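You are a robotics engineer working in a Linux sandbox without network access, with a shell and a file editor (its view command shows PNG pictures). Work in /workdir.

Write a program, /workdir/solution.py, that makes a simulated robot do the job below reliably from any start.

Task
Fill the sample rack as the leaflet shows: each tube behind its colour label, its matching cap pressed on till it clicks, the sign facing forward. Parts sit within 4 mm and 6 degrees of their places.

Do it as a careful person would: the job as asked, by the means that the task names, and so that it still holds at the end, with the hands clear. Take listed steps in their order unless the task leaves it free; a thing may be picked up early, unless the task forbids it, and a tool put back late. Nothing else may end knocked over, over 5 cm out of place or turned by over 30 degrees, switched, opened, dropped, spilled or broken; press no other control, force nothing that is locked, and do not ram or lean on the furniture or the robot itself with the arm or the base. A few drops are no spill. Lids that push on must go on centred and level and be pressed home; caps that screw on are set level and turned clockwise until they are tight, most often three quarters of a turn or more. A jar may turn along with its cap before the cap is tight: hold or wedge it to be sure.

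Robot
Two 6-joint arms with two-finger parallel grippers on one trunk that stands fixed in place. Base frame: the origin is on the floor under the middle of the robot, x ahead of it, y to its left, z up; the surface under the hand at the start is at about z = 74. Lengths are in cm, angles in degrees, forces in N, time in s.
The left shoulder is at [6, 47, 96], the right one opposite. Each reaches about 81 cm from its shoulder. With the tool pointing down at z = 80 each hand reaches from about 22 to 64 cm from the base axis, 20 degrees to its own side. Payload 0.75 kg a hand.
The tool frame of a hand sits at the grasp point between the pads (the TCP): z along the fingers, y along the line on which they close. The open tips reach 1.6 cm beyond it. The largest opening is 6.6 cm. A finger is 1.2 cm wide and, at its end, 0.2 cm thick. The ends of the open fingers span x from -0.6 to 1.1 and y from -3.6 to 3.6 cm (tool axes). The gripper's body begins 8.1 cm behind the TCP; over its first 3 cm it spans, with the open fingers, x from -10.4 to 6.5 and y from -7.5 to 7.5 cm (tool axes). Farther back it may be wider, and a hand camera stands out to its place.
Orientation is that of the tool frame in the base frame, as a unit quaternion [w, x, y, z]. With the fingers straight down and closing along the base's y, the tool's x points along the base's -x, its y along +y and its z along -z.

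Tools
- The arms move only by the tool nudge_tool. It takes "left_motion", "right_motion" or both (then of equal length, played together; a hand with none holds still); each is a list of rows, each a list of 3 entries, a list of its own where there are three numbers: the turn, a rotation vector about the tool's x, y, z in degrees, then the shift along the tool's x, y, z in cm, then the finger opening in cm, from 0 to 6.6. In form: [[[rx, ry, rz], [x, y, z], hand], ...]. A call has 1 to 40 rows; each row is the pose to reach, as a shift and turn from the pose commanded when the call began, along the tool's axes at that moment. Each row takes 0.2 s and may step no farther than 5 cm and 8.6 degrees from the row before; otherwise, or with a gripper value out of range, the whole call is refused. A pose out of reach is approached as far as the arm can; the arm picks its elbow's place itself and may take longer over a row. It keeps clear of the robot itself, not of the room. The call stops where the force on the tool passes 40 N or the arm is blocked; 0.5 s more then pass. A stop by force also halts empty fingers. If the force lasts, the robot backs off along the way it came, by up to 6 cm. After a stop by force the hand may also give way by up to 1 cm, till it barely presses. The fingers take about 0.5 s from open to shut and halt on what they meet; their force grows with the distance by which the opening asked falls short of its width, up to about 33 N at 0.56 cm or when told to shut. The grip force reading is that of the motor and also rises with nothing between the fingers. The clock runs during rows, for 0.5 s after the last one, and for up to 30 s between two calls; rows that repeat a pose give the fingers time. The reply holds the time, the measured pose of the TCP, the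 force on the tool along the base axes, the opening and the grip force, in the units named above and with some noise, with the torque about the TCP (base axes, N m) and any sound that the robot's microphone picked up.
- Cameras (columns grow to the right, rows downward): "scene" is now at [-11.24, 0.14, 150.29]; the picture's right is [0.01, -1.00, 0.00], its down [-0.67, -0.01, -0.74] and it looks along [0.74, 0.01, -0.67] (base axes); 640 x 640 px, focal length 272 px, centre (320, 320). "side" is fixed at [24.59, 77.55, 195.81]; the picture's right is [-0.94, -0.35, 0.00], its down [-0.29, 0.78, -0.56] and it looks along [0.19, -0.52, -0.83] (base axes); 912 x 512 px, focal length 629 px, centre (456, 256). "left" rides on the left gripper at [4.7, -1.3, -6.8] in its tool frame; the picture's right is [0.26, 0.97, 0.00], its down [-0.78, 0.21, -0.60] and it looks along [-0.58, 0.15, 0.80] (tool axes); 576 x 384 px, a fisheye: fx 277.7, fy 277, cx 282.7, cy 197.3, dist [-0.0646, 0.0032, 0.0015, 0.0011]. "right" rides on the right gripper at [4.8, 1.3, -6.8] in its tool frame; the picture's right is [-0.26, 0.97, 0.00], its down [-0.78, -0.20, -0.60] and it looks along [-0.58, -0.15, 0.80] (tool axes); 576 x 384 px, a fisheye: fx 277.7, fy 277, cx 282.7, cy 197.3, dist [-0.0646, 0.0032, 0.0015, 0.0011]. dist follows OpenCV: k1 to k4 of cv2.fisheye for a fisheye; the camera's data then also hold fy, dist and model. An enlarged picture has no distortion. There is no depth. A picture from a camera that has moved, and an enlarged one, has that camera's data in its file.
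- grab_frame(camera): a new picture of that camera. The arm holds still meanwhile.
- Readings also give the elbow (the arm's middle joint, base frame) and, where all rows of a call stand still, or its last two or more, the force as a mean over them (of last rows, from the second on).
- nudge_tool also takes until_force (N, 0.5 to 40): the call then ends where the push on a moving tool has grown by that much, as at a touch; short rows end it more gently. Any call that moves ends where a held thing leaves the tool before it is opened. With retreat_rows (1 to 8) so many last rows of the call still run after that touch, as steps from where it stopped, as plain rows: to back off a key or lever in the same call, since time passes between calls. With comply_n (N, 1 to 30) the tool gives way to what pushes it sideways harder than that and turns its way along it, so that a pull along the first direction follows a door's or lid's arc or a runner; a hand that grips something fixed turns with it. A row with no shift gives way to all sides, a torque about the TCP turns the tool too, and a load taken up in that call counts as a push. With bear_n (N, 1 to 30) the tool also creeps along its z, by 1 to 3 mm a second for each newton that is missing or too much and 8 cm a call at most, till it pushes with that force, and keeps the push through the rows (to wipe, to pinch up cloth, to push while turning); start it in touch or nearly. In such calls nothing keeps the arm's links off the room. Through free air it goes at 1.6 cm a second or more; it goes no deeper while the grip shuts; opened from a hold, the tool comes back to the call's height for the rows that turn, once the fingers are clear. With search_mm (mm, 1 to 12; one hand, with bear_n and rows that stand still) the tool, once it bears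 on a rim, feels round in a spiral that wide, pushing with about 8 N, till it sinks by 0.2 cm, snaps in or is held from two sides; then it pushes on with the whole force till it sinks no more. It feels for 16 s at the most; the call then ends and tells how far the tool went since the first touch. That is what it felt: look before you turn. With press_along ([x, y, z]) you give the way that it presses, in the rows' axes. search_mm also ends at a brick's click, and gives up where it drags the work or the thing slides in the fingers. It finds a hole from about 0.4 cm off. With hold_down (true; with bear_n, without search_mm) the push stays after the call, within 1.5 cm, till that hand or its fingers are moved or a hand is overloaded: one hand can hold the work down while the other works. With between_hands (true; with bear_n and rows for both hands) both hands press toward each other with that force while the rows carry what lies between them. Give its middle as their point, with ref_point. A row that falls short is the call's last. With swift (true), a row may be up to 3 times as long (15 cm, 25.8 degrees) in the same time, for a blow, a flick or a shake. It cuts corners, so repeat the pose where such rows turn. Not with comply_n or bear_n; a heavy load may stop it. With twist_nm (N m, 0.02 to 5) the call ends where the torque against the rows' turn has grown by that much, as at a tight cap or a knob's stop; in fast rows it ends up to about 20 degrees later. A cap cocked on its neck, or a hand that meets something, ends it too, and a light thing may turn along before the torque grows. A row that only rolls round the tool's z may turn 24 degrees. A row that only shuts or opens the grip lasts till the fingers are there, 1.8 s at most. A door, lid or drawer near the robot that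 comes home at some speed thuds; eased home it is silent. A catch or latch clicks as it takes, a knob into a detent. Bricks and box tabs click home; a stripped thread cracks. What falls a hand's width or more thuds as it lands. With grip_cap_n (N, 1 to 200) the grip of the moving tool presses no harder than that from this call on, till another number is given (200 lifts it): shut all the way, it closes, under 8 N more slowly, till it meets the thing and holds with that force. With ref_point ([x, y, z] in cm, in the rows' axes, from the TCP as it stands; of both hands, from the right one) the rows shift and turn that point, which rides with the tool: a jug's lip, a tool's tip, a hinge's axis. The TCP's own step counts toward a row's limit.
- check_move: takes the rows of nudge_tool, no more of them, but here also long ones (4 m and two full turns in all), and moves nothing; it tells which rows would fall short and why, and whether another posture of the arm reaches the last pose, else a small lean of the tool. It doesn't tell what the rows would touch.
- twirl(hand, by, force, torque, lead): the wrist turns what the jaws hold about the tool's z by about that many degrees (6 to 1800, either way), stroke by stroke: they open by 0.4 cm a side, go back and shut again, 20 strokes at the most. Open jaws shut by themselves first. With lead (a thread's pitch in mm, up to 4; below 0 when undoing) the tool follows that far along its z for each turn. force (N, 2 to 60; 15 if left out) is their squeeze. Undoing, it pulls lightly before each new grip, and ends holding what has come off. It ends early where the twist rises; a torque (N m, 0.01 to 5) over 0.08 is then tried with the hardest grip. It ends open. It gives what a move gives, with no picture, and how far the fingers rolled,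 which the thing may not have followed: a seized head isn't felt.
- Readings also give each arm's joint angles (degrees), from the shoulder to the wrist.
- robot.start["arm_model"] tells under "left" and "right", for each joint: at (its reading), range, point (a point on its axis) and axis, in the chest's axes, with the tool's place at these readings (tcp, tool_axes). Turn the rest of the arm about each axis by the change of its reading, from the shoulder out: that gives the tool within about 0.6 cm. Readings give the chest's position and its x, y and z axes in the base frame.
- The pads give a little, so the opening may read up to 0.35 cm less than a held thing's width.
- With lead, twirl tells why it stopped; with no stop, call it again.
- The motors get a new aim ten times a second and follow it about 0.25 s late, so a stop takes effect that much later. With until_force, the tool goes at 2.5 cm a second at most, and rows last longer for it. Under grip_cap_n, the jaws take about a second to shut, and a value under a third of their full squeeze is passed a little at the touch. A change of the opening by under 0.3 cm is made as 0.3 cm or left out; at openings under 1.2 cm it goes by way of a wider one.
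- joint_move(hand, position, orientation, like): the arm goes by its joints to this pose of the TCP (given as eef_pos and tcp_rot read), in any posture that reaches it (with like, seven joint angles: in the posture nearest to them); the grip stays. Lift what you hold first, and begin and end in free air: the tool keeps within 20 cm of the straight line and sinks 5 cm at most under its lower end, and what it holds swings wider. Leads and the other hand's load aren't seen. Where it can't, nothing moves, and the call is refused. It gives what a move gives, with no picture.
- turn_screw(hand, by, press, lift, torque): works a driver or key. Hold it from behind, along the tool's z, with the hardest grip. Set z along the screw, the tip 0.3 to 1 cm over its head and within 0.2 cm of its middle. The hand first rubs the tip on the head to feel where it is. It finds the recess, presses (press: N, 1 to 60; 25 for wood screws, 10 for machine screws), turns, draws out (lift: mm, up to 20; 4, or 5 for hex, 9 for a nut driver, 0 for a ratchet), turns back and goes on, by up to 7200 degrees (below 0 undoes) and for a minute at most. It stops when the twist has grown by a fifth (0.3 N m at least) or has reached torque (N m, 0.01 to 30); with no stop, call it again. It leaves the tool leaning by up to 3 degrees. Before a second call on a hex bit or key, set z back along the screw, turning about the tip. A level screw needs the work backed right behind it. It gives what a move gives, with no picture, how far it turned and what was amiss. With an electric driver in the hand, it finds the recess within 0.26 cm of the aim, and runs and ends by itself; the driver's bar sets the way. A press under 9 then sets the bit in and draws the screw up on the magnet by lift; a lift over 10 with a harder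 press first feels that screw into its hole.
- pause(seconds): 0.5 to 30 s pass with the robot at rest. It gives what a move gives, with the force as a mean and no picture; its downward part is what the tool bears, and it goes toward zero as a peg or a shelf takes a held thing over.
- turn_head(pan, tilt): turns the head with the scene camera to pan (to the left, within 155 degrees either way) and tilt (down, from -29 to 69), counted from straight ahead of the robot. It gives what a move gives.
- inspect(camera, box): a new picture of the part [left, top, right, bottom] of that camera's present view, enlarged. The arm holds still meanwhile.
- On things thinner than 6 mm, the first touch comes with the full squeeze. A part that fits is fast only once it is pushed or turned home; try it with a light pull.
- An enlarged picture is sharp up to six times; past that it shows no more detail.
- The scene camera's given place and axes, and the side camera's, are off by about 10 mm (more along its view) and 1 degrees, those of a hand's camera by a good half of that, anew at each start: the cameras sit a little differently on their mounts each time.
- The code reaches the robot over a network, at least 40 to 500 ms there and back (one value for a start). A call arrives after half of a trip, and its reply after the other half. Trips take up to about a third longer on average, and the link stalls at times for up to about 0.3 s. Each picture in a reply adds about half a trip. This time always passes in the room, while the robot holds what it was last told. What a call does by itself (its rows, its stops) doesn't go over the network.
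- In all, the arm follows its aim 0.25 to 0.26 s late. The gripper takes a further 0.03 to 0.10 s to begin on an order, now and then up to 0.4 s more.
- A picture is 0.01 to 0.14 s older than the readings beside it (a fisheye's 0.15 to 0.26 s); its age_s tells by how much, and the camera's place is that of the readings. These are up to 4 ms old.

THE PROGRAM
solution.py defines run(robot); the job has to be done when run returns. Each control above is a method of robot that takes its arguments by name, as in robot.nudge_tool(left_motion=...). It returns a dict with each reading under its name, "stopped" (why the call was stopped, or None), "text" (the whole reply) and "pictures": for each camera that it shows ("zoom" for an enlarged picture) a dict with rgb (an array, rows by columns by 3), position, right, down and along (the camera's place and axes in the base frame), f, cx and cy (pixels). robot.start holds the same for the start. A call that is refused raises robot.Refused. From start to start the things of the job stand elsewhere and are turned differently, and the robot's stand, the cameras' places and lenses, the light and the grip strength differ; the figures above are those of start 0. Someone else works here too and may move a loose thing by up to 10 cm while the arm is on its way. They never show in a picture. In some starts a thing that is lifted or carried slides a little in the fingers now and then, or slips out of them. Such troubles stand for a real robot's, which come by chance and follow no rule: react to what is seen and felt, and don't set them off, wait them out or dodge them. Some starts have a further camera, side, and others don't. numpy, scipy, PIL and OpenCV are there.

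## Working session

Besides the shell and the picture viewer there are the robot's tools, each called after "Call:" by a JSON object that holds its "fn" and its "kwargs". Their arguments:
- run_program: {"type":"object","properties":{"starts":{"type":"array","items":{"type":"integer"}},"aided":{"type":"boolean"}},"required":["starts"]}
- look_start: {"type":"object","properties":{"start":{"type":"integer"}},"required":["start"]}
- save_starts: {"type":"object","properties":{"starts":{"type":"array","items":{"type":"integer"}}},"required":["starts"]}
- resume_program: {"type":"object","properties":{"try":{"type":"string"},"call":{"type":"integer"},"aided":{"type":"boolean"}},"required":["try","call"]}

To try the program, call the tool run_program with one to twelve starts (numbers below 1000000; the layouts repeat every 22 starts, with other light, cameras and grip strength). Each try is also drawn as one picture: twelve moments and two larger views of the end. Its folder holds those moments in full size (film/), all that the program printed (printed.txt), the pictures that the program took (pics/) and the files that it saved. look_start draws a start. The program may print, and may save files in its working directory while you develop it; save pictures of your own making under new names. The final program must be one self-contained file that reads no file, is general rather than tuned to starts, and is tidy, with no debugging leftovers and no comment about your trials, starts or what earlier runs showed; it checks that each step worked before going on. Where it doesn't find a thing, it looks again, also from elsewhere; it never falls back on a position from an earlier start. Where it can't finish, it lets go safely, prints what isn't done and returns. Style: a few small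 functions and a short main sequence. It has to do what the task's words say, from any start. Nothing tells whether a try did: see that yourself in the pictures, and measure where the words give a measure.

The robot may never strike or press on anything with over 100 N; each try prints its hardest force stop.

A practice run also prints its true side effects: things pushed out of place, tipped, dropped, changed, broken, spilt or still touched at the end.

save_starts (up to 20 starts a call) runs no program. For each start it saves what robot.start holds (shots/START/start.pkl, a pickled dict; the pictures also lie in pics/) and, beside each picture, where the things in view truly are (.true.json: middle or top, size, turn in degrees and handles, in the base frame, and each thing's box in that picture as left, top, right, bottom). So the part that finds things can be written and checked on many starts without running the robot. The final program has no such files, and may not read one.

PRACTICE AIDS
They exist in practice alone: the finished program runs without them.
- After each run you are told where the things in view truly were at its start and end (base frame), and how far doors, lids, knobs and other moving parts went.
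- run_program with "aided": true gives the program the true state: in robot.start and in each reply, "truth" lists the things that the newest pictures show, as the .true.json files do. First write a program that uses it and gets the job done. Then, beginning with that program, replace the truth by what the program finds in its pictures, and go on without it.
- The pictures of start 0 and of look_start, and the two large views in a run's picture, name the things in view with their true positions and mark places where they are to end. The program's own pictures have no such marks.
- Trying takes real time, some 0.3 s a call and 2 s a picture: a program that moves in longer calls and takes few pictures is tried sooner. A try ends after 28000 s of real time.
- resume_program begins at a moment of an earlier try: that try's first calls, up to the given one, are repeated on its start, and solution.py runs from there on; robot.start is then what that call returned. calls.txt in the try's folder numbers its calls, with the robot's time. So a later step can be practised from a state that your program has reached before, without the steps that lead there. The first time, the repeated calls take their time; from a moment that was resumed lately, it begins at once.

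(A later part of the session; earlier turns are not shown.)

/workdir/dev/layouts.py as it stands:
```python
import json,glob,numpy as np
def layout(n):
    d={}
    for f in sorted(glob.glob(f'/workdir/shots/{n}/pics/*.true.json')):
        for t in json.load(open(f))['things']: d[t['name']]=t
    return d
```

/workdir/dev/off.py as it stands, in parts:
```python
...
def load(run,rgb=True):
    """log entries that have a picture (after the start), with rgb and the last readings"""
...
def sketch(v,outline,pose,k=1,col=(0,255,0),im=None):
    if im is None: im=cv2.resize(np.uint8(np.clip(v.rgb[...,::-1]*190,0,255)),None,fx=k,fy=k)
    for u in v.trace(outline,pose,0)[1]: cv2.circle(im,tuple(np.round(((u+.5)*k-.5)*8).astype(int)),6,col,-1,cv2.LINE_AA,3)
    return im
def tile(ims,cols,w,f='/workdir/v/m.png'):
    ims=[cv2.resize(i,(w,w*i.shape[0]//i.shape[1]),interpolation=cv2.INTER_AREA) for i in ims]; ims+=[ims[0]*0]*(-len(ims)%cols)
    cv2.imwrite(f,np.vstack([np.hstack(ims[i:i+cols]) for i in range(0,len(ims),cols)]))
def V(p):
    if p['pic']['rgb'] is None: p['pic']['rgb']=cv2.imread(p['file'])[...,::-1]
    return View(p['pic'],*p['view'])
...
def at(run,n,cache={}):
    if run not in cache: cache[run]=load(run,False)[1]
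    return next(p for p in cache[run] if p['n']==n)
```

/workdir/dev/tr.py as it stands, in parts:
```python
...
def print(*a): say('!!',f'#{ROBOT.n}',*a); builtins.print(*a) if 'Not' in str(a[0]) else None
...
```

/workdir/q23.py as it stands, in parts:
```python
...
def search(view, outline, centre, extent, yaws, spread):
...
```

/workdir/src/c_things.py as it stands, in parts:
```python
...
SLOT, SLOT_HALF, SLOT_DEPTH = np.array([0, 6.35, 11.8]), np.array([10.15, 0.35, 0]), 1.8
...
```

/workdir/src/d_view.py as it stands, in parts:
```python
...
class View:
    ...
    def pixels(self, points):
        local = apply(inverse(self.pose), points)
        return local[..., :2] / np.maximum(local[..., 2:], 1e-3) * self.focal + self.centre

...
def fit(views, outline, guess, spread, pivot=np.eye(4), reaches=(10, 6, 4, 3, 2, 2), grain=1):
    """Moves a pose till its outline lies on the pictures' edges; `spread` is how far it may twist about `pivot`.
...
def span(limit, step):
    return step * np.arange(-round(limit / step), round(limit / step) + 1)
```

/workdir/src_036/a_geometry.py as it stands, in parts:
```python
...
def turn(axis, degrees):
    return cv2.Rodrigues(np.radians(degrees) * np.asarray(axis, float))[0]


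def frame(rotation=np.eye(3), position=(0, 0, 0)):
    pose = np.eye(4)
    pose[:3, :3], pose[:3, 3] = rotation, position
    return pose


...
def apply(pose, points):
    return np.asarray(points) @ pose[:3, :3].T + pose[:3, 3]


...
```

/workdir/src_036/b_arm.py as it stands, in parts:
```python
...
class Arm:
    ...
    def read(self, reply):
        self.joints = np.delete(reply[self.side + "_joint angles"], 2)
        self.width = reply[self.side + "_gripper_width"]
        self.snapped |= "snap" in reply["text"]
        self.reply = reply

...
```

```bash
cd /workdir && for r in 51 55; do echo "== $r"; sed -n '/== place_sign/,$p' runs/037_start$r/out.txt | grep -v ' tip \|track' | cut -c1-210 | head -60; done
```

```text
== 51
#684 == place_sign play [0.43 0.06 -0.11 0.26] [0.47 -0.23 -0.12 0.16]
#687 tipping left 0 0 35 56
#690 sign [77.51 27.71 79.52] yaw -110.5 lean 0.2 sup 1.00 [77.7, 27.5, 79.2] -111.0 0
#704 sign [41.90 33.73 82.70] yaw -90.2 lean 0.5 sup 0.83 [41.8, 33.7, 82.6] -90.0 1
#706 stood [0.08 0.04 0.10] [3.9, -0.2, 13.3] w 0.4 [41.9, 34.0, 78.7] -90.0 0  
#710 regrip [0.07 0.06 -0.06] [0.7, -0.2, 7.0] w 0.4 [42.0, 34.0, 78.7] -90.0 1  
#716 rack [37.05 -0.91 73.86] yaw -87.6 lean 0.3 sup 0.62
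#716 rack [37.23 -0.79 74.00] yaw -87.4 lean 0.1 sup 0.93
#716 sign [43.69 3.53 92.85] yaw -86.8 lean 22.4 sup 0.35 [44.2, 1.2, 91.9] -86.0 24
#716 signhold [0.12 -0.00 10.64] lean 47.0
#723 hover [14.10 -4.81 -0.65 0.74 0.27 3.48] true [2.98 -1.10 3.55] 15 -88.0 [37.1, -0.8, 79.9] -87.0 [2.9, -2.0, -5.5]  
#724 in [0.53 -0.94 0.34 0.19 0.33 0.82] true [3.34 -0.02 1.05] 6 -87.0 [37.1, -0.8, 79.9] -87.0 [-12.1, 11.3, 5.0]  
#725 rack [37.22 -0.80 74.01] yaw -87.4 lean 0.1 sup 0.84
#725 sign [43.46 -3.94 89.68] yaw -87.6 lean 6.4 sup 0.82 [43.6, -3.8, 89.8] -87.0 6
#725 miss [-0.00 -6.19 -0.00 3.87 -0.00 1.06]
#731 rack [37.84 -0.50 73.98] yaw -90.6 lean 0.1 sup 0.31
#731 rack [37.23 -0.79 73.99] yaw -87.4 lean 0.2 sup 0.94
#731 sign [43.69 -3.37 95.26] yaw -87.4 lean 1.9 sup 0.82 [43.7, -3.4, 94.8] -87.0 5
#731 signhold [-2.72 0.00 9.88] lean 44.6
#734 hover [14.02 -5.06 -0.84 0.81 0.31 3.74] true [0.53 -0.07 2.95] 15 -93.0 [37.1, -0.8, 79.9] -87.0 [-10.8, 7.6, -0.2]  
#735 in [0.25 0.02 0.62 -0.17 0.42 0.16] true [0.10 1.36 -0.45] 4 -89.0 [37.1, -0.8, 79.9] -87.0 [-11.9, 9.8, -1.4]  
#736 rack [37.23 -0.79 73.99] yaw -87.4 lean 0.2 sup 0.95
#736 sign [44.22 -0.85 89.54] yaw -90.5 lean 1.4 sup 0.46 [44.8, -0.5, 88.3] -89.0 4
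#736 miss [0.00 -1.42 -0.00 0.40 0.00 0.82]
#742 rack [37.71 -0.66 73.87] yaw -89.9 lean 0.1 sup 0.30
#742 rack [37.22 -0.80 73.99] yaw -87.4 lean 0.2 sup 0.94
#742 sign [43.45 -0.74 94.41] yaw -87.5 lean 0.5 sup 0.78 [43.6, -0.4, 94.0] -87.0 3
#742 signhold [-2.99 -0.00 10.04] lean 43.8
#744 hover [14.02 -4.90 -0.77 0.68 0.23 3.75] true [0.22 -0.15 2.95] 16 -91.0 [37.1, -0.8, 79.9] -87.0 [1.6, -0.9, 5.0]  
#745 in [0.22 -0.04 0.66 -0.20 0.49 0.22] true [-0.21 1.17 -0.45] 3 -88.0 [37.1, -0.8, 79.9] -87.0 [-10.9, 9.8, -0.9]  
#746 rack [37.23 -0.80 73.99] yaw -87.4 lean 0.1 sup 0.94
#746 sign [44.07 -0.22 89.29] yaw -89.9 lean 1.5 sup 0.49 [44.6, -0.2, 88.2] -88.0 3
#746 miss [0.00 -1.53 -0.00 -0.30 0.00 0.68]
!! #746 the sign does not go into its slot
#752 == place_sign play [0.43 -0.15 -0.16 0.27] [0.47 -0.23 -0.12 0.16]
#759 sign [42.14 33.90 82.11] yaw -89.8 lean 4.7 sup 0.99 [42.1, 33.9, 81.9] -90.0 5
#761 stood [0.46 -0.10 0.27] [1.4, 1.8, 10.2] w 0.37 [42.2, 33.9, 78.7] -90.0 0  
#765 regrip [0.36 0.05 0.13] [-8.5, 1.0, 1.7] w 0.4 [42.7, 33.8, 78.8] -90.0 0  
#770 rack [37.72 -0.74 74.44] yaw -87.3 lean 0.3 sup 0.54
#770 rack [37.22 -0.80 74.00] yaw -87.4 lean 0.2 sup 0.94
#770 sign [43.34 -0.65 95.54] yaw -87.5 lean 0.5 sup 0.78 [43.4, -0.5, 94.5] -87.0 1
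#770 signhold [-1.38 0.00 7.31] lean 24.8
#777 hover [14.26 -5.18 -0.84 0.89 0.40 4.10] true [0.35 0.24 3.25] 15 -88.0 [37.1, -0.8, 79.9] -87.0 [-2.9, 2.2, -5.3]  
#778 in [0.70 -0.03 0.18 -0.17 0.51 0.15] true [-0.21 1.07 -0.55] 1 -87.0 [37.1, -0.8, 79.9] -87.0 [-10.7, 14.3, -2.2]  
#779 rack [37.24 -0.79 73.98] yaw -87.4 lean 0.1 sup 0.94
#779 sign [44.11 0.08 89.70] yaw -87.3 lean 0.4 sup 0.50 [44.5, -0.2, 88.2] -87.0 1
#779 miss [0.00 -0.02 0.00 -0.48 0.00 0.55]
#785 rack [37.58 -0.71 74.65] yaw -87.2 lean 0.6 sup 0.67
#785 rack [37.22 -0.79 73.99] yaw -87.4 lean 0.2 sup 0.94
#785 sign [43.41 -0.32 94.15] yaw -87.3 lean 0.9 sup 0.82 [43.4, -0.2, 93.0] -87.0 1
#785 signhold [-1.40 0.00 7.16] lean 24.8
#792 hover [13.99 -4.51 -0.89 0.52 0.34 3.59] true [0.14 0.05 2.75] 14 -88.0 [37.1, -0.8, 79.9] -87.0 [7.0, -9.8, -1.7]  
#793 in [1.25 -2.15 0.52 0.57 0.40 2.48] true [0.28 0.85 1.75] 1 -87.0 [37.1, -0.8, 79.9] -87.0 [-11.8, 15.0, 10.8]  
#794 rack [37.22 -0.80 73.99] yaw -87.4 lean 0.2 sup 0.86
#794 sign [44.12 -0.84 91.90] yaw -87.2 lean 0.6 sup 0.76 [44.3, -0.7, 90.5] -87.0 1
#794 miss [-0.00 0.04 0.00 0.42 -0.00 2.57]
#800 rack [37.20 -0.82 73.96] yaw -87.1 lean 0.1 sup 0.43
#800 rack [37.22 -0.79 73.99] yaw -87.4 lean 0.2 sup 0.94
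#800 sign [43.23 -0.35 93.07] yaw -87.7 lean 2.2 sup 0.82 [43.3, -0.2, 93.1] -88.0 3
#800 signhold [-1.37 0.00 8.31] lean 26.5
== 55
#704 == place_sign play [0.41 -0.14 0.03 0.07] [0.29 -0.01 -0.04 0.30]
#707 tipping left 0 30 0 20
#710 sign [62.84 29.04 78.83] yaw -89.6 lean 0.2 sup 0.97 [62.0, 29.5, 79.2] -89.0 0
#722 sign [42.08 33.88 83.22] yaw -89.8 lean 0.7 sup 0.71 [41.2, 34.0, 83.2] -89.0 1
#724 stood [0.13 -0.07 0.06] [1.0, 1.6, 9.4] w 0.4 [41.2, 34.1, 78.7] -89.0 0  
#728 regrip [0.07 0.20 -0.16] [6.7, -0.6, -0.4] w 0.4 [41.3, 34.2, 78.8] -89.0 0  
#734 rack [37.97 -1.20 74.63] yaw -87.3 lean 0.6 sup 0.69
#734 rack [37.52 -1.41 73.99] yaw -87.3 lean 0.3 sup 0.94
#734 sign [43.77 -0.89 95.08] yaw -87.5 lean 0.5 sup 0.80 [43.3, -0.9, 94.0] -87.0 1
#734 signhold [-1.25 0.00 7.09] lean 24.6
#738 hover [13.82 -4.74 -0.73 0.72 0.24 3.45] true [0.34 0.14 2.75] 14 -88.0 [37.0, -1.2, 79.9] -87.0 [3.2, -2.9, -4.3]  
#739 in [0.66 0.35 0.05 -0.48 0.53 -0.06] true [-0.41 1.18 -0.75] 1 -87.0 [37.0, -1.2, 79.9] -87.0 [-12.6, 14.6, -2.5]  
#740 rack [37.53 -1.40 73.99] yaw -87.3 lean 0.2 sup 0.95
#740 sign [44.47 -0.68 89.71] yaw -87.3 lean 0.7 sup 0.49 [44.5, -0.4, 88.0] -87.0 1
#740 miss [0.00 0.40 -0.00 -0.25 0.00 0.39]
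#746 rack [37.95 -1.11 74.64] yaw -87.0 lean 0.6 sup 0.70
#746 rack [37.52 -1.41 73.99] yaw -87.3 lean 0.3 sup 0.94
#746 sign [43.81 -1.01 94.15] yaw -87.1 lean 0.4 sup 0.80 [43.4, -0.9, 93.0] -86.0 1
#746 signhold [-1.38 -0.00 7.13] lean 24.3
#748 hover [14.07 -4.81 -0.79 0.72 0.19 3.60] true [0.13 -0.05 2.75] 14 -87.0 [37.0, -1.2, 79.9] -87.0 [3.2, -2.9, 5.0]  
#749 in [0.65 0.48 0.03 -0.47 0.50 -0.16] true [-0.71 1.20 -0.75] 1 -87.0 [37.0, -1.2, 79.9] -87.0 [-11.2, 13.5, -1.5]  
#750 rack [37.53 -1.40 73.99] yaw -87.3 lean 0.2 sup 0.94
#750 sign [44.43 -0.24 89.70] yaw -87.0 lean 1.0 sup 0.49 [44.4, -0.1, 88.0] -87.0 1
#750 miss [0.00 0.84 0.00 -0.60 0.00 0.37]
#756 rack [37.86 -1.20 74.52] yaw -87.5 lean 0.5 sup 0.70
#756 rack [37.52 -1.41 73.99] yaw -87.3 lean 0.3 sup 0.94
#756 sign [43.69 -0.89 94.11] yaw -87.7 lean 0.9 sup 0.80 [43.2, -0.9, 93.3] -87.0 1
#756 signhold [-1.30 -0.00 7.38] lean 24.7
#758 hover [13.90 -4.78 -0.92 0.75 0.14 3.56] true [0.42 -0.26 3.05] 14 -88.0 [37.0, -1.2, 79.9] -87.0 [2.5, -3.0, 5.3]  
#759 in [0.44 0.33 0.23 -0.50 0.65 -0.09] true [-0.61 1.19 -0.65] 2 -87.0 [37.0, -1.2, 79.9] -87.0 [-13.7, 16.1, -2.8]  
#760 rack [37.53 -1.40 73.99] yaw -87.3 lean 0.2 sup 0.94
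#760 sign [44.30 -0.13 89.71] yaw -87.5 lean 1.6 sup 0.50 [44.5, -0.2, 88.1] -87.0 2
#760 miss [0.00 1.53 0.00 -0.91 0.00 0.50]
!! #760 the sign does not go into its slot
#766 == place_sign play [0.41 -0.14 0.03 0.07] [0.29 -0.01 -0.04 0.30]
#775 sign [41.76 33.81 81.95] yaw -90.3 lean 1.1 sup 0.77 [40.9, 34.0, 81.8] -89.0 1
#777 stood [0.15 0.03 0.11] [1.9, -0.1, 12.9] w 0.4 [41.2, 34.2, 78.7] -89.0 0  
#781 regrip [0.23 0.13 -0.07] [-3.0, 1.3, -1.7] w 0.4 [41.4, 34.2, 78.8] -89.0 0  
#787 rack [37.90 -1.12 74.59] yaw -87.3 lean 0.6 sup 0.63
#787 rack [37.52 -1.41 73.99] yaw -87.3 lean 0.3 sup 0.94
#787 sign [43.71 -1.04 95.10] yaw -87.5 lean 0.4 sup 0.78 [43.3, -0.9, 94.1] -87.0 1
#787 signhold [-1.36 0.00 7.34] lean 24.4
#793 hover [14.00 -4.60 -0.63 0.70 0.28 3.49] true [0.14 0.05 2.85] 14 -88.0 [37.0, -1.2, 79.9] -87.0 [-1.2, 2.6, -6.7]  
#794 in [0.81 0.26 0.07 -0.35 0.63 -0.05] true [-0.71 1.20 -0.65] 2 -87.0 [37.0, -1.2, 79.9] -87.0 [-13.7, 16.3, -3.5]  
#795 rack [37.53 -1.41 73.99] yaw -87.3 lean 0.2 sup 0.95
#795 sign [44.36 0.06 89.76] yaw -87.3 lean 1.5 sup 0.49 [44.5, -0.1, 88.1] -87.0 2
#795 miss [0.00 1.36 0.00 -0.98 0.00 0.49]
#801 rack [37.98 -1.22 74.56] yaw -87.7 lean 0.5 sup 0.59
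#801 rack [37.52 -1.41 73.99] yaw -87.3 lean 0.3 sup 0.94
#801 sign [43.79 -0.88 94.05] yaw -87.7 lean 1.9 sup 0.80 [43.3, -0.6, 93.0] -87.0 2
#801 signhold [-1.46 -0.00 7.28] lean 25.7
#808 hover [13.83 -4.57 -0.81 0.59 0.24 3.51] true [0.04 0.06 2.85] 14 -88.0 [37.0, -1.2, 79.9] -87.0 [12.0, -11.9, 0.5]  
#809 in [0.43 0.11 0.16 -0.28 0.52 0.01] true [-0.51 1.19 -0.65] 1 -87.0 [37.0, -1.2, 79.9] -87.0 [-13.8, 15.5, -2.0]  
#810 rack [37.53 -1.41 73.99] yaw -87.3 lean 0.2 sup 0.94
#810 sign [44.43 -0.19 89.74] yaw -87.7 lean 0.6 sup 0.50 [44.5, -0.3, 88.1] -87.0 1
#810 miss [0.00 -0.12 0.00 -0.73 0.00 0.49]
#816 rack [37.99 -1.21 74.63] yaw -87.3 lean 0.6 sup 0.69
#816 rack [37.51 -1.41 73.99] yaw -87.3 lean 0.3 sup 0.94
#816 sign [43.78 -0.64 94.42] yaw -87.5 lean 0.1 sup 0.79 [43.3, -0.7, 93.3] -87.0 0
#816 signhold [-1.16 -0.00 7.26] lean 25.4
```

```bash
cd /workdir && cat > q32.py <<'EOF'
import glob,re,sys
for f in sorted(sum([glob.glob(f'/workdir/runs/{r}_start*/out.txt') for r in sys.argv[1:]],[])):
    L=open(f).read().split('== place_sign')
    if len(L)<2: continue
    L=L[1].split('\n'); i=next((k for k,l in enumerate(L) if ' signhold ' in l),None)
    if i is None: continue
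    g=lambda l,k=0:[float(x) for x in re.findall(r'\[([^\]]*)\]',l)[k].replace(',',' ').split()]
    a,b=g(L[i-3]),g(L[i-2]); hv=next(l for l in L[i:] if ' hover ' in l); n=next(l for l in L[i:] if ' in ' in l); m=next(l for l in L[i:] if ' miss ' in l)
    side=next(l for l in L if 'tipping' in l).split()[2][0]
    print(f[14:25],L[i].split()[0],side,'hand-head %5.2f %5.2f %5.2f'%tuple(x-y for x,y in zip(a,b)),L[i-3].split('sup')[1],'hold',g(L[i]),L[i].split('lean')[1],'hover true',g(hv,1),'in',g(n,1),'miss',g(m)[3:])
EOF
python q32.py 030 036 037; cat > q33.py <<'EOF'
exec(open('dev/off.py').read())
ims=[]
for r,n in(('037_start55',734),('037_start51',770),('037_start51',742),('037_start52',None)):
    P=load(r,False)[1]
    p=[p for p in P if p['camera'] in('left','right') and p['note'] or 0][-1] if n is None else [p for p in P if p['n']<=n and p['camera'] in('left','right')][-1]
    v=V(p); print(p['n'],p['note'][0]); ims.append(sketch(v,rack_outline,p['note'][1]))
tile(ims,2,760)
EOF
python q33.py
```

```text
030_start27 #719 l hand-head -0.08 -0.01 -0.03  0.66 hold [-1.3, -0.0, 8.71]  24.3 hover true [0.29, -0.96, 3.75] in [0.02, -0.05, 0.05] miss [-0.08, 0.0, 0.01]
030_start33 #733 l hand-head  0.00  0.08 -0.05  0.72 hold [-1.66, -0.0, 8.95]  24.7 hover true [-0.22, -0.92, 3.55] in [-0.17, -0.22, 0.15] miss [-0.06, -0.0, -0.15]
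030_start35 #770 l hand-head -0.05 -0.15 -0.09  0.54 hold [-1.55, -0.0, 8.71]  24.8 hover true [0.19, -1.15, 3.75] in [-0.19, -0.15, 0.15] miss [-0.05, 0.0, 0.0]
030_start38 #821 l hand-head  0.03  0.00 -0.05  0.74 hold [-1.56, -0.0, 8.62]  24.7 hover true [0.19, -0.95, 3.45] in [-0.19, -0.05, 0.05] miss [-0.05, 0.0, -0.14]
030_start39 #767 l hand-head  0.06  0.10  0.03  0.68 hold [-1.48, 0.0, 8.58]  24.9 hover true [0.09, -0.95, 3.65] in [-0.29, -0.14, 0.05] miss [-0.1, -0.0, -0.2]
030_start40 #889 l hand-head  0.10  0.15 -0.01  0.74 hold [-1.29, -0.0, 8.62]  24.7 hover true [0.21, -0.95, 3.65] in [-0.11, -0.15, 0.25] miss [-0.12, 0.0, -0.02]
030_start41 #830 l hand-head  0.01  0.18 -0.12  0.65 hold [-1.23, 0.0, 9.12]  25.2 hover true [0.31, -1.14, 3.95] in [-0.21, -0.15, 0.25] miss [-0.04, 0.0, -0.09]
030_start43 #782 l hand-head -0.04  0.13 -0.03  0.78 hold [-1.49, -0.0, 8.67]  24.4 hover true [0.19, -1.15, 3.65] in [-0.19, -0.05, 0.25] miss [-0.08, 0.0, -0.03]
036_start27 #704 l hand-head -0.06 -0.16 -0.18  0.58 hold [-1.55, -0.0, 8.71]  24.5 hover true [0.28, -0.96, 3.55] in [-0.06, -0.03, 0.25] miss [-0.04, 0.0, 0.04]
036_start34 #810 l hand-head -0.15 -0.18 -0.16  0.71 hold [-1.54, 0.0, 9.16]  26.0 hover true [0.31, -1.14, 3.65] in [0.09, -0.15, 0.15] miss [0.18, -0.0, -0.13]
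036_start36 #751 l hand-head -0.09  0.12 -0.07  0.74 hold [-1.24, 0.0, 8.44]  24.8 hover true [0.02, -0.94, 3.45] in [-0.12, -0.15, 0.25] miss [-0.12, -0.0, -0.12]
036_start37 #835 l hand-head -0.02  0.15  0.08  0.77 hold [-1.38, 0.0, 8.81]  24.7 hover true [0.03, -1.35, 3.05] in [-0.12, -0.15, 0.15] miss [-0.16, 0.0, -0.18]
036_start42 #872 l hand-head -0.07 -0.02  0.08  0.39 hold [-1.42, -0.0, 8.65]  24.9 hover true [0.22, -1.03, 3.55] in [-0.12, -0.15, 0.15] miss [-0.11, -0.0, -0.18]
036_start44 #861 l hand-head  0.17 -0.17  0.20  0.30 hold [-1.97, -0.0, 8.07]  26.5 hover true [0.19, -0.52, 3.55] in [-0.15, 0.06, 0.15] miss [-0.14, 0.0, 0.07]
036_start45 #815 l hand-head -0.13  0.09 -0.08  0.71 hold [-1.14, 0.0, 8.52]  24.2 hover true [0.21, -0.83, 3.55] in [-0.03, -0.04, 0.25] miss [-0.11, 0.0, 0.06]
036_start46 #872 l hand-head -0.01 -0.06 -0.01  0.73 hold [-1.36, 0.0, 8.69]  24.7 hover true [0.2, -0.75, 3.45] in [0.0, -0.05, 0.15] miss [0.02, 0.0, -0.01]
036_start48 #881 l hand-head  0.02 -0.05 -0.18  0.75 hold [-1.21, 0.0, 8.63]  24.3 hover true [0.4, -0.76, 3.65] in [0.02, 0.05, 0.15] miss [-0.02, 0.0, 0.02]
036_start49 #753 l hand-head  0.02  0.02 -0.06  0.63 hold [-1.5, -0.0, 8.41]  24.5 hover true [0.1, -0.85, 3.55] in [-0.09, -0.05, 0.05] miss [-0.07, 0.0, -0.03]
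036_start50 #750 l hand-head  0.01  0.14  0.07  0.64 hold [-1.33, -0.0, 8.56]  24.7 hover true [0.19, -1.15, 3.65] in [-0.19, -0.25, 0.35] miss [-0.09, -0.0, -0.01]
037_start47 #769 l hand-head -0.04 -0.04 -0.03  0.49 hold [-1.44, 0.0, 8.48]  24.6 hover true [-0.01, -0.95, 3.45] in [-0.19, -0.15, 0.15] miss [-0.11, -0.0, -0.15]
037_start48 #964 l hand-head -0.03 -0.02 -0.20  0.72 hold [-1.4, 0.0, 8.66]  24.2 hover true [0.39, -0.96, 3.55] in [0.02, -0.05, 0.15] miss [-0.09, 0.0, -0.0]
037_start51 #716 l hand-head -0.18 -0.12 -0.14  0.62 hold [0.12, -0.0, 10.64]  47.0 hover true [2.98, -1.1, 3.55] in [3.34, -0.02, 1.05] miss [3.87, -0.0, 1.06]
037_start52 #846 l hand-head  0.01  0.13 -0.01  0.66 hold [-1.27, 0.0, 8.82]  24.8 hover true [0.17, -0.94, 3.55] in [-0.05, -0.11, 0.25] miss [-0.07, 0.0, -0.05]
037_start53 #787 l hand-head -0.05 -0.13 -0.20  0.65 hold [-1.77, 0.0, 8.83]  25.0 hover true [0.1, -0.85, 3.55] in [-0.2, -0.05, 0.15] miss [-0.09, 0.0, -0.15]
037_start54 #813 l hand-head -0.09  0.03 -0.06  0.76 hold [-0.75, 0.0, 8.75]  24.2 hover true [0.43, -1.12, 3.55] in [-0.03, -0.04, 0.05] miss [0.05, -0.0, -0.16]
037_start55 #734 l hand-head  0.45  0.21  0.64  0.69 hold [-1.25, 0.0, 7.09]  24.6 hover true [0.34, 0.14, 2.75] in [-0.41, 1.18, -0.75] miss [-0.25, 0.0, 0.39]
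037_start56 #865 l hand-head -0.06  0.00 -0.01  0.61 hold [-1.37, 0.0, 8.71]  24.4 hover true [0.21, -0.84, 3.75] in [-0.12, 0.05, 0.05] miss [-0.11, -0.0, -0.1]
037_start57 #752 l hand-head  0.03  0.08  0.05  0.64 hold [-1.45, -0.0, 8.47]  25.2 hover true [0.09, -0.95, 3.45] in [-0.09, -0.15, 0.15] miss [-0.11, -0.0, -0.15]
037_start58 #752 l hand-head -0.11  0.11 -0.10  0.74 hold [-1.25, 0.0, 8.59]  24.8 hover true [0.2, -0.85, 3.75] in [-0.11, -0.15, 0.15] miss [-0.13, -0.0, -0.18]
734 sign
770 sign
742 sign
846 sign
```

View /workdir/v/m.png

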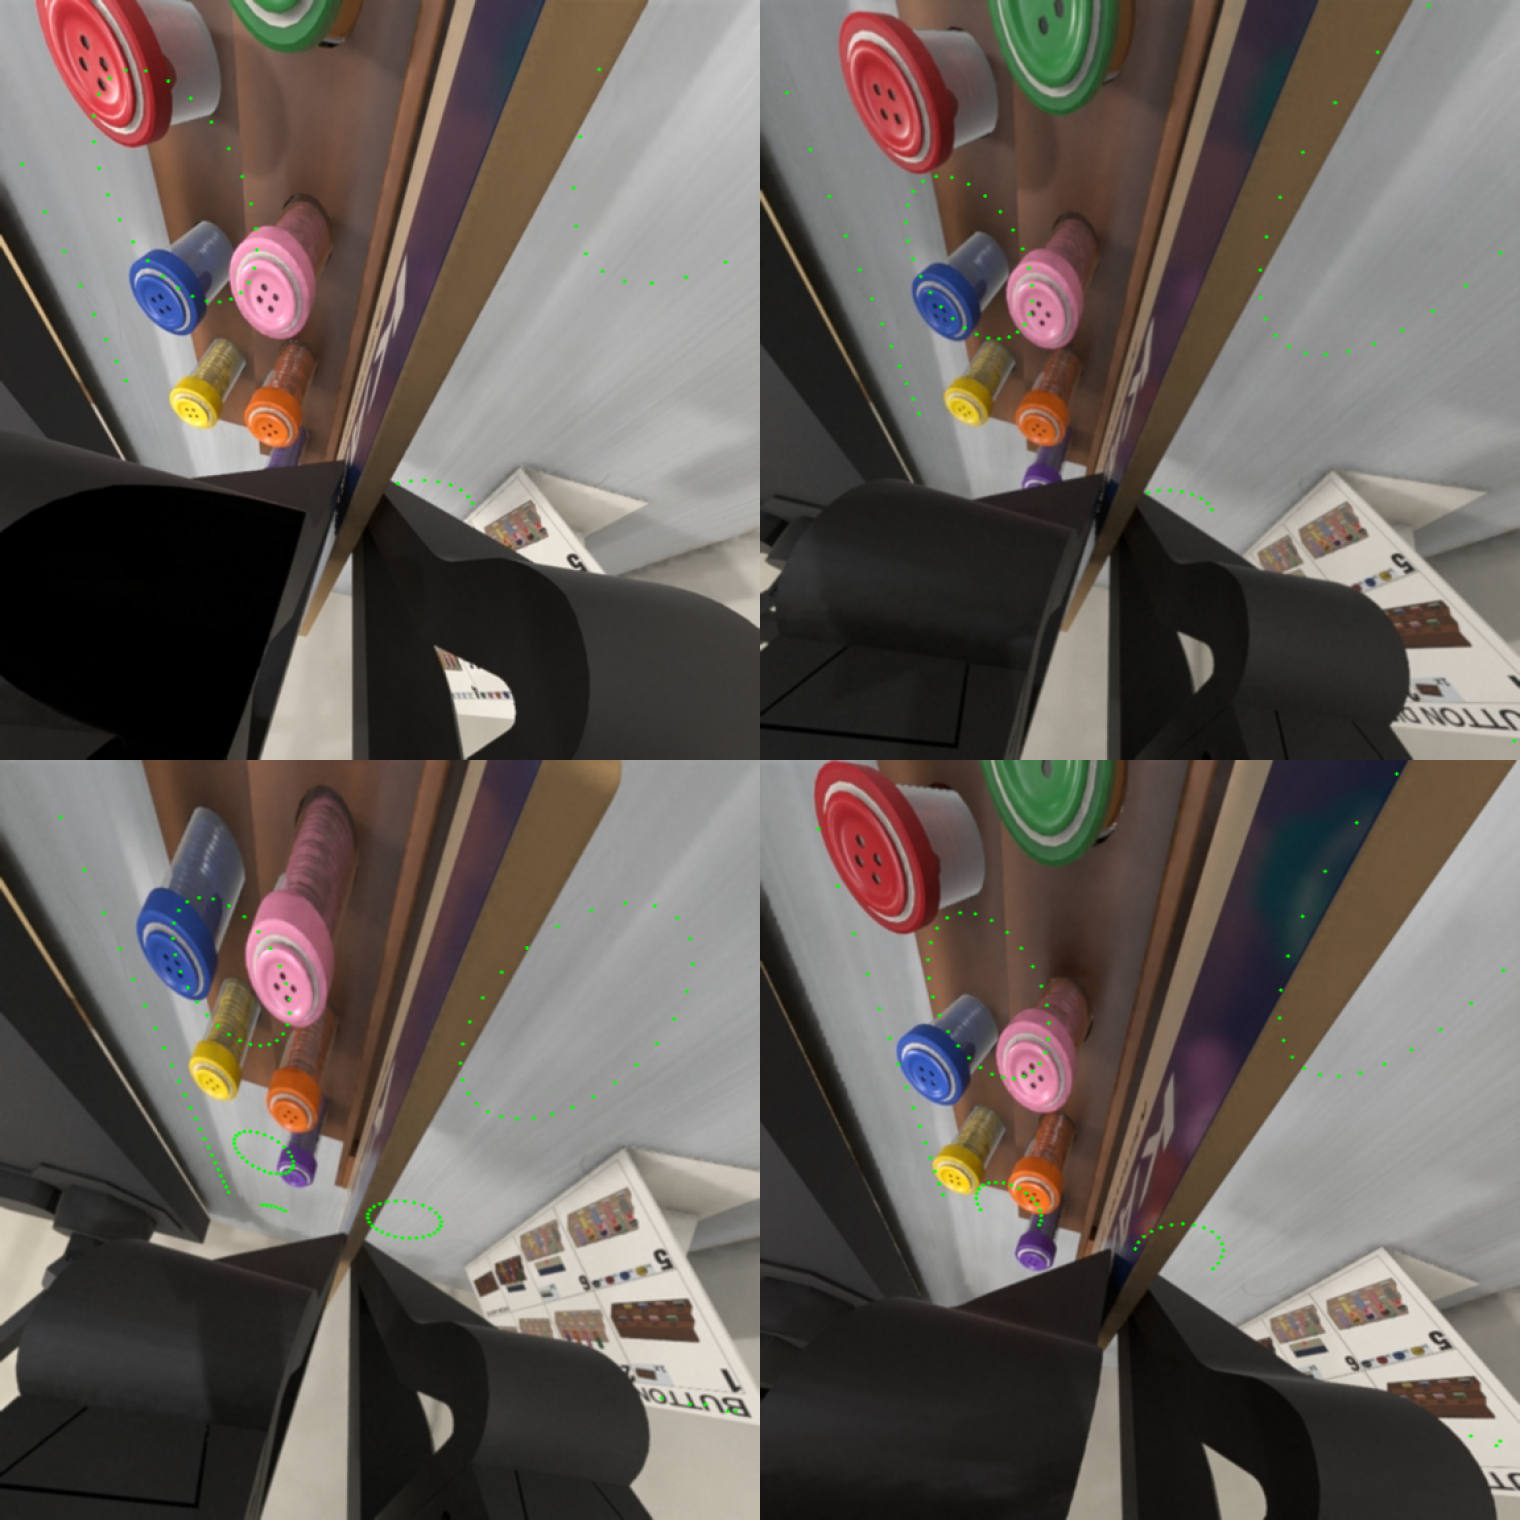

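```bash
cd /workdir && cat > q34.py <<'EOF'
exec(open('dev/off.py').read())
import re
ims=[]
for r,n in(('037_start55',740),('037_start51',736),('037_start51',794),('037_start52',None),('037_start55',None),('037_start57',None)):
    txt=open(f'runs/{r}/out.txt').read()
    n=n or int(re.findall(r'#(\d+) miss',txt)[-3])
    p=at(r,n); v=V(p); m=re.search(rf'#{n} rack \[(\S+) (\S+) (\S+)\] yaw (\S+)',txt); K=frame(turn(Z,float(m[4])),[float(x) for x in m.groups()[:3]])
    K=fit([v],rack_outline,K,[.5,.5,2,1,1,.3])[0]
    im=cv2.resize(np.uint8(np.clip(v.rgb[...,::-1]*190,0,255)),None,fx=2,fy=2)
    for y in(-.7,.7):
        for u in v.pixels(apply(K,SLOT+np.outer(span(9,3),X)+y*Y)): cv2.circle(im,tuple(np.round((u+.5)*2).astype(int)),1,(0,255,0),-1)
    c=(v.pixels(apply(K,SLOT))*2).astype(int); ims.append(im[c[1]-200:c[1]+80,c[0]-380:c[0]+380]); print(r,n,v.size)
tile(ims,2,760)
EOF
python q34.py
```

```text
037_start55 740 [640 640]
037_start51 736 [640 640]
037_start51 794 [640 640]
037_start52 855 [640 640]
037_start55 881 [640 640]
037_start57 756 [640 640]
```

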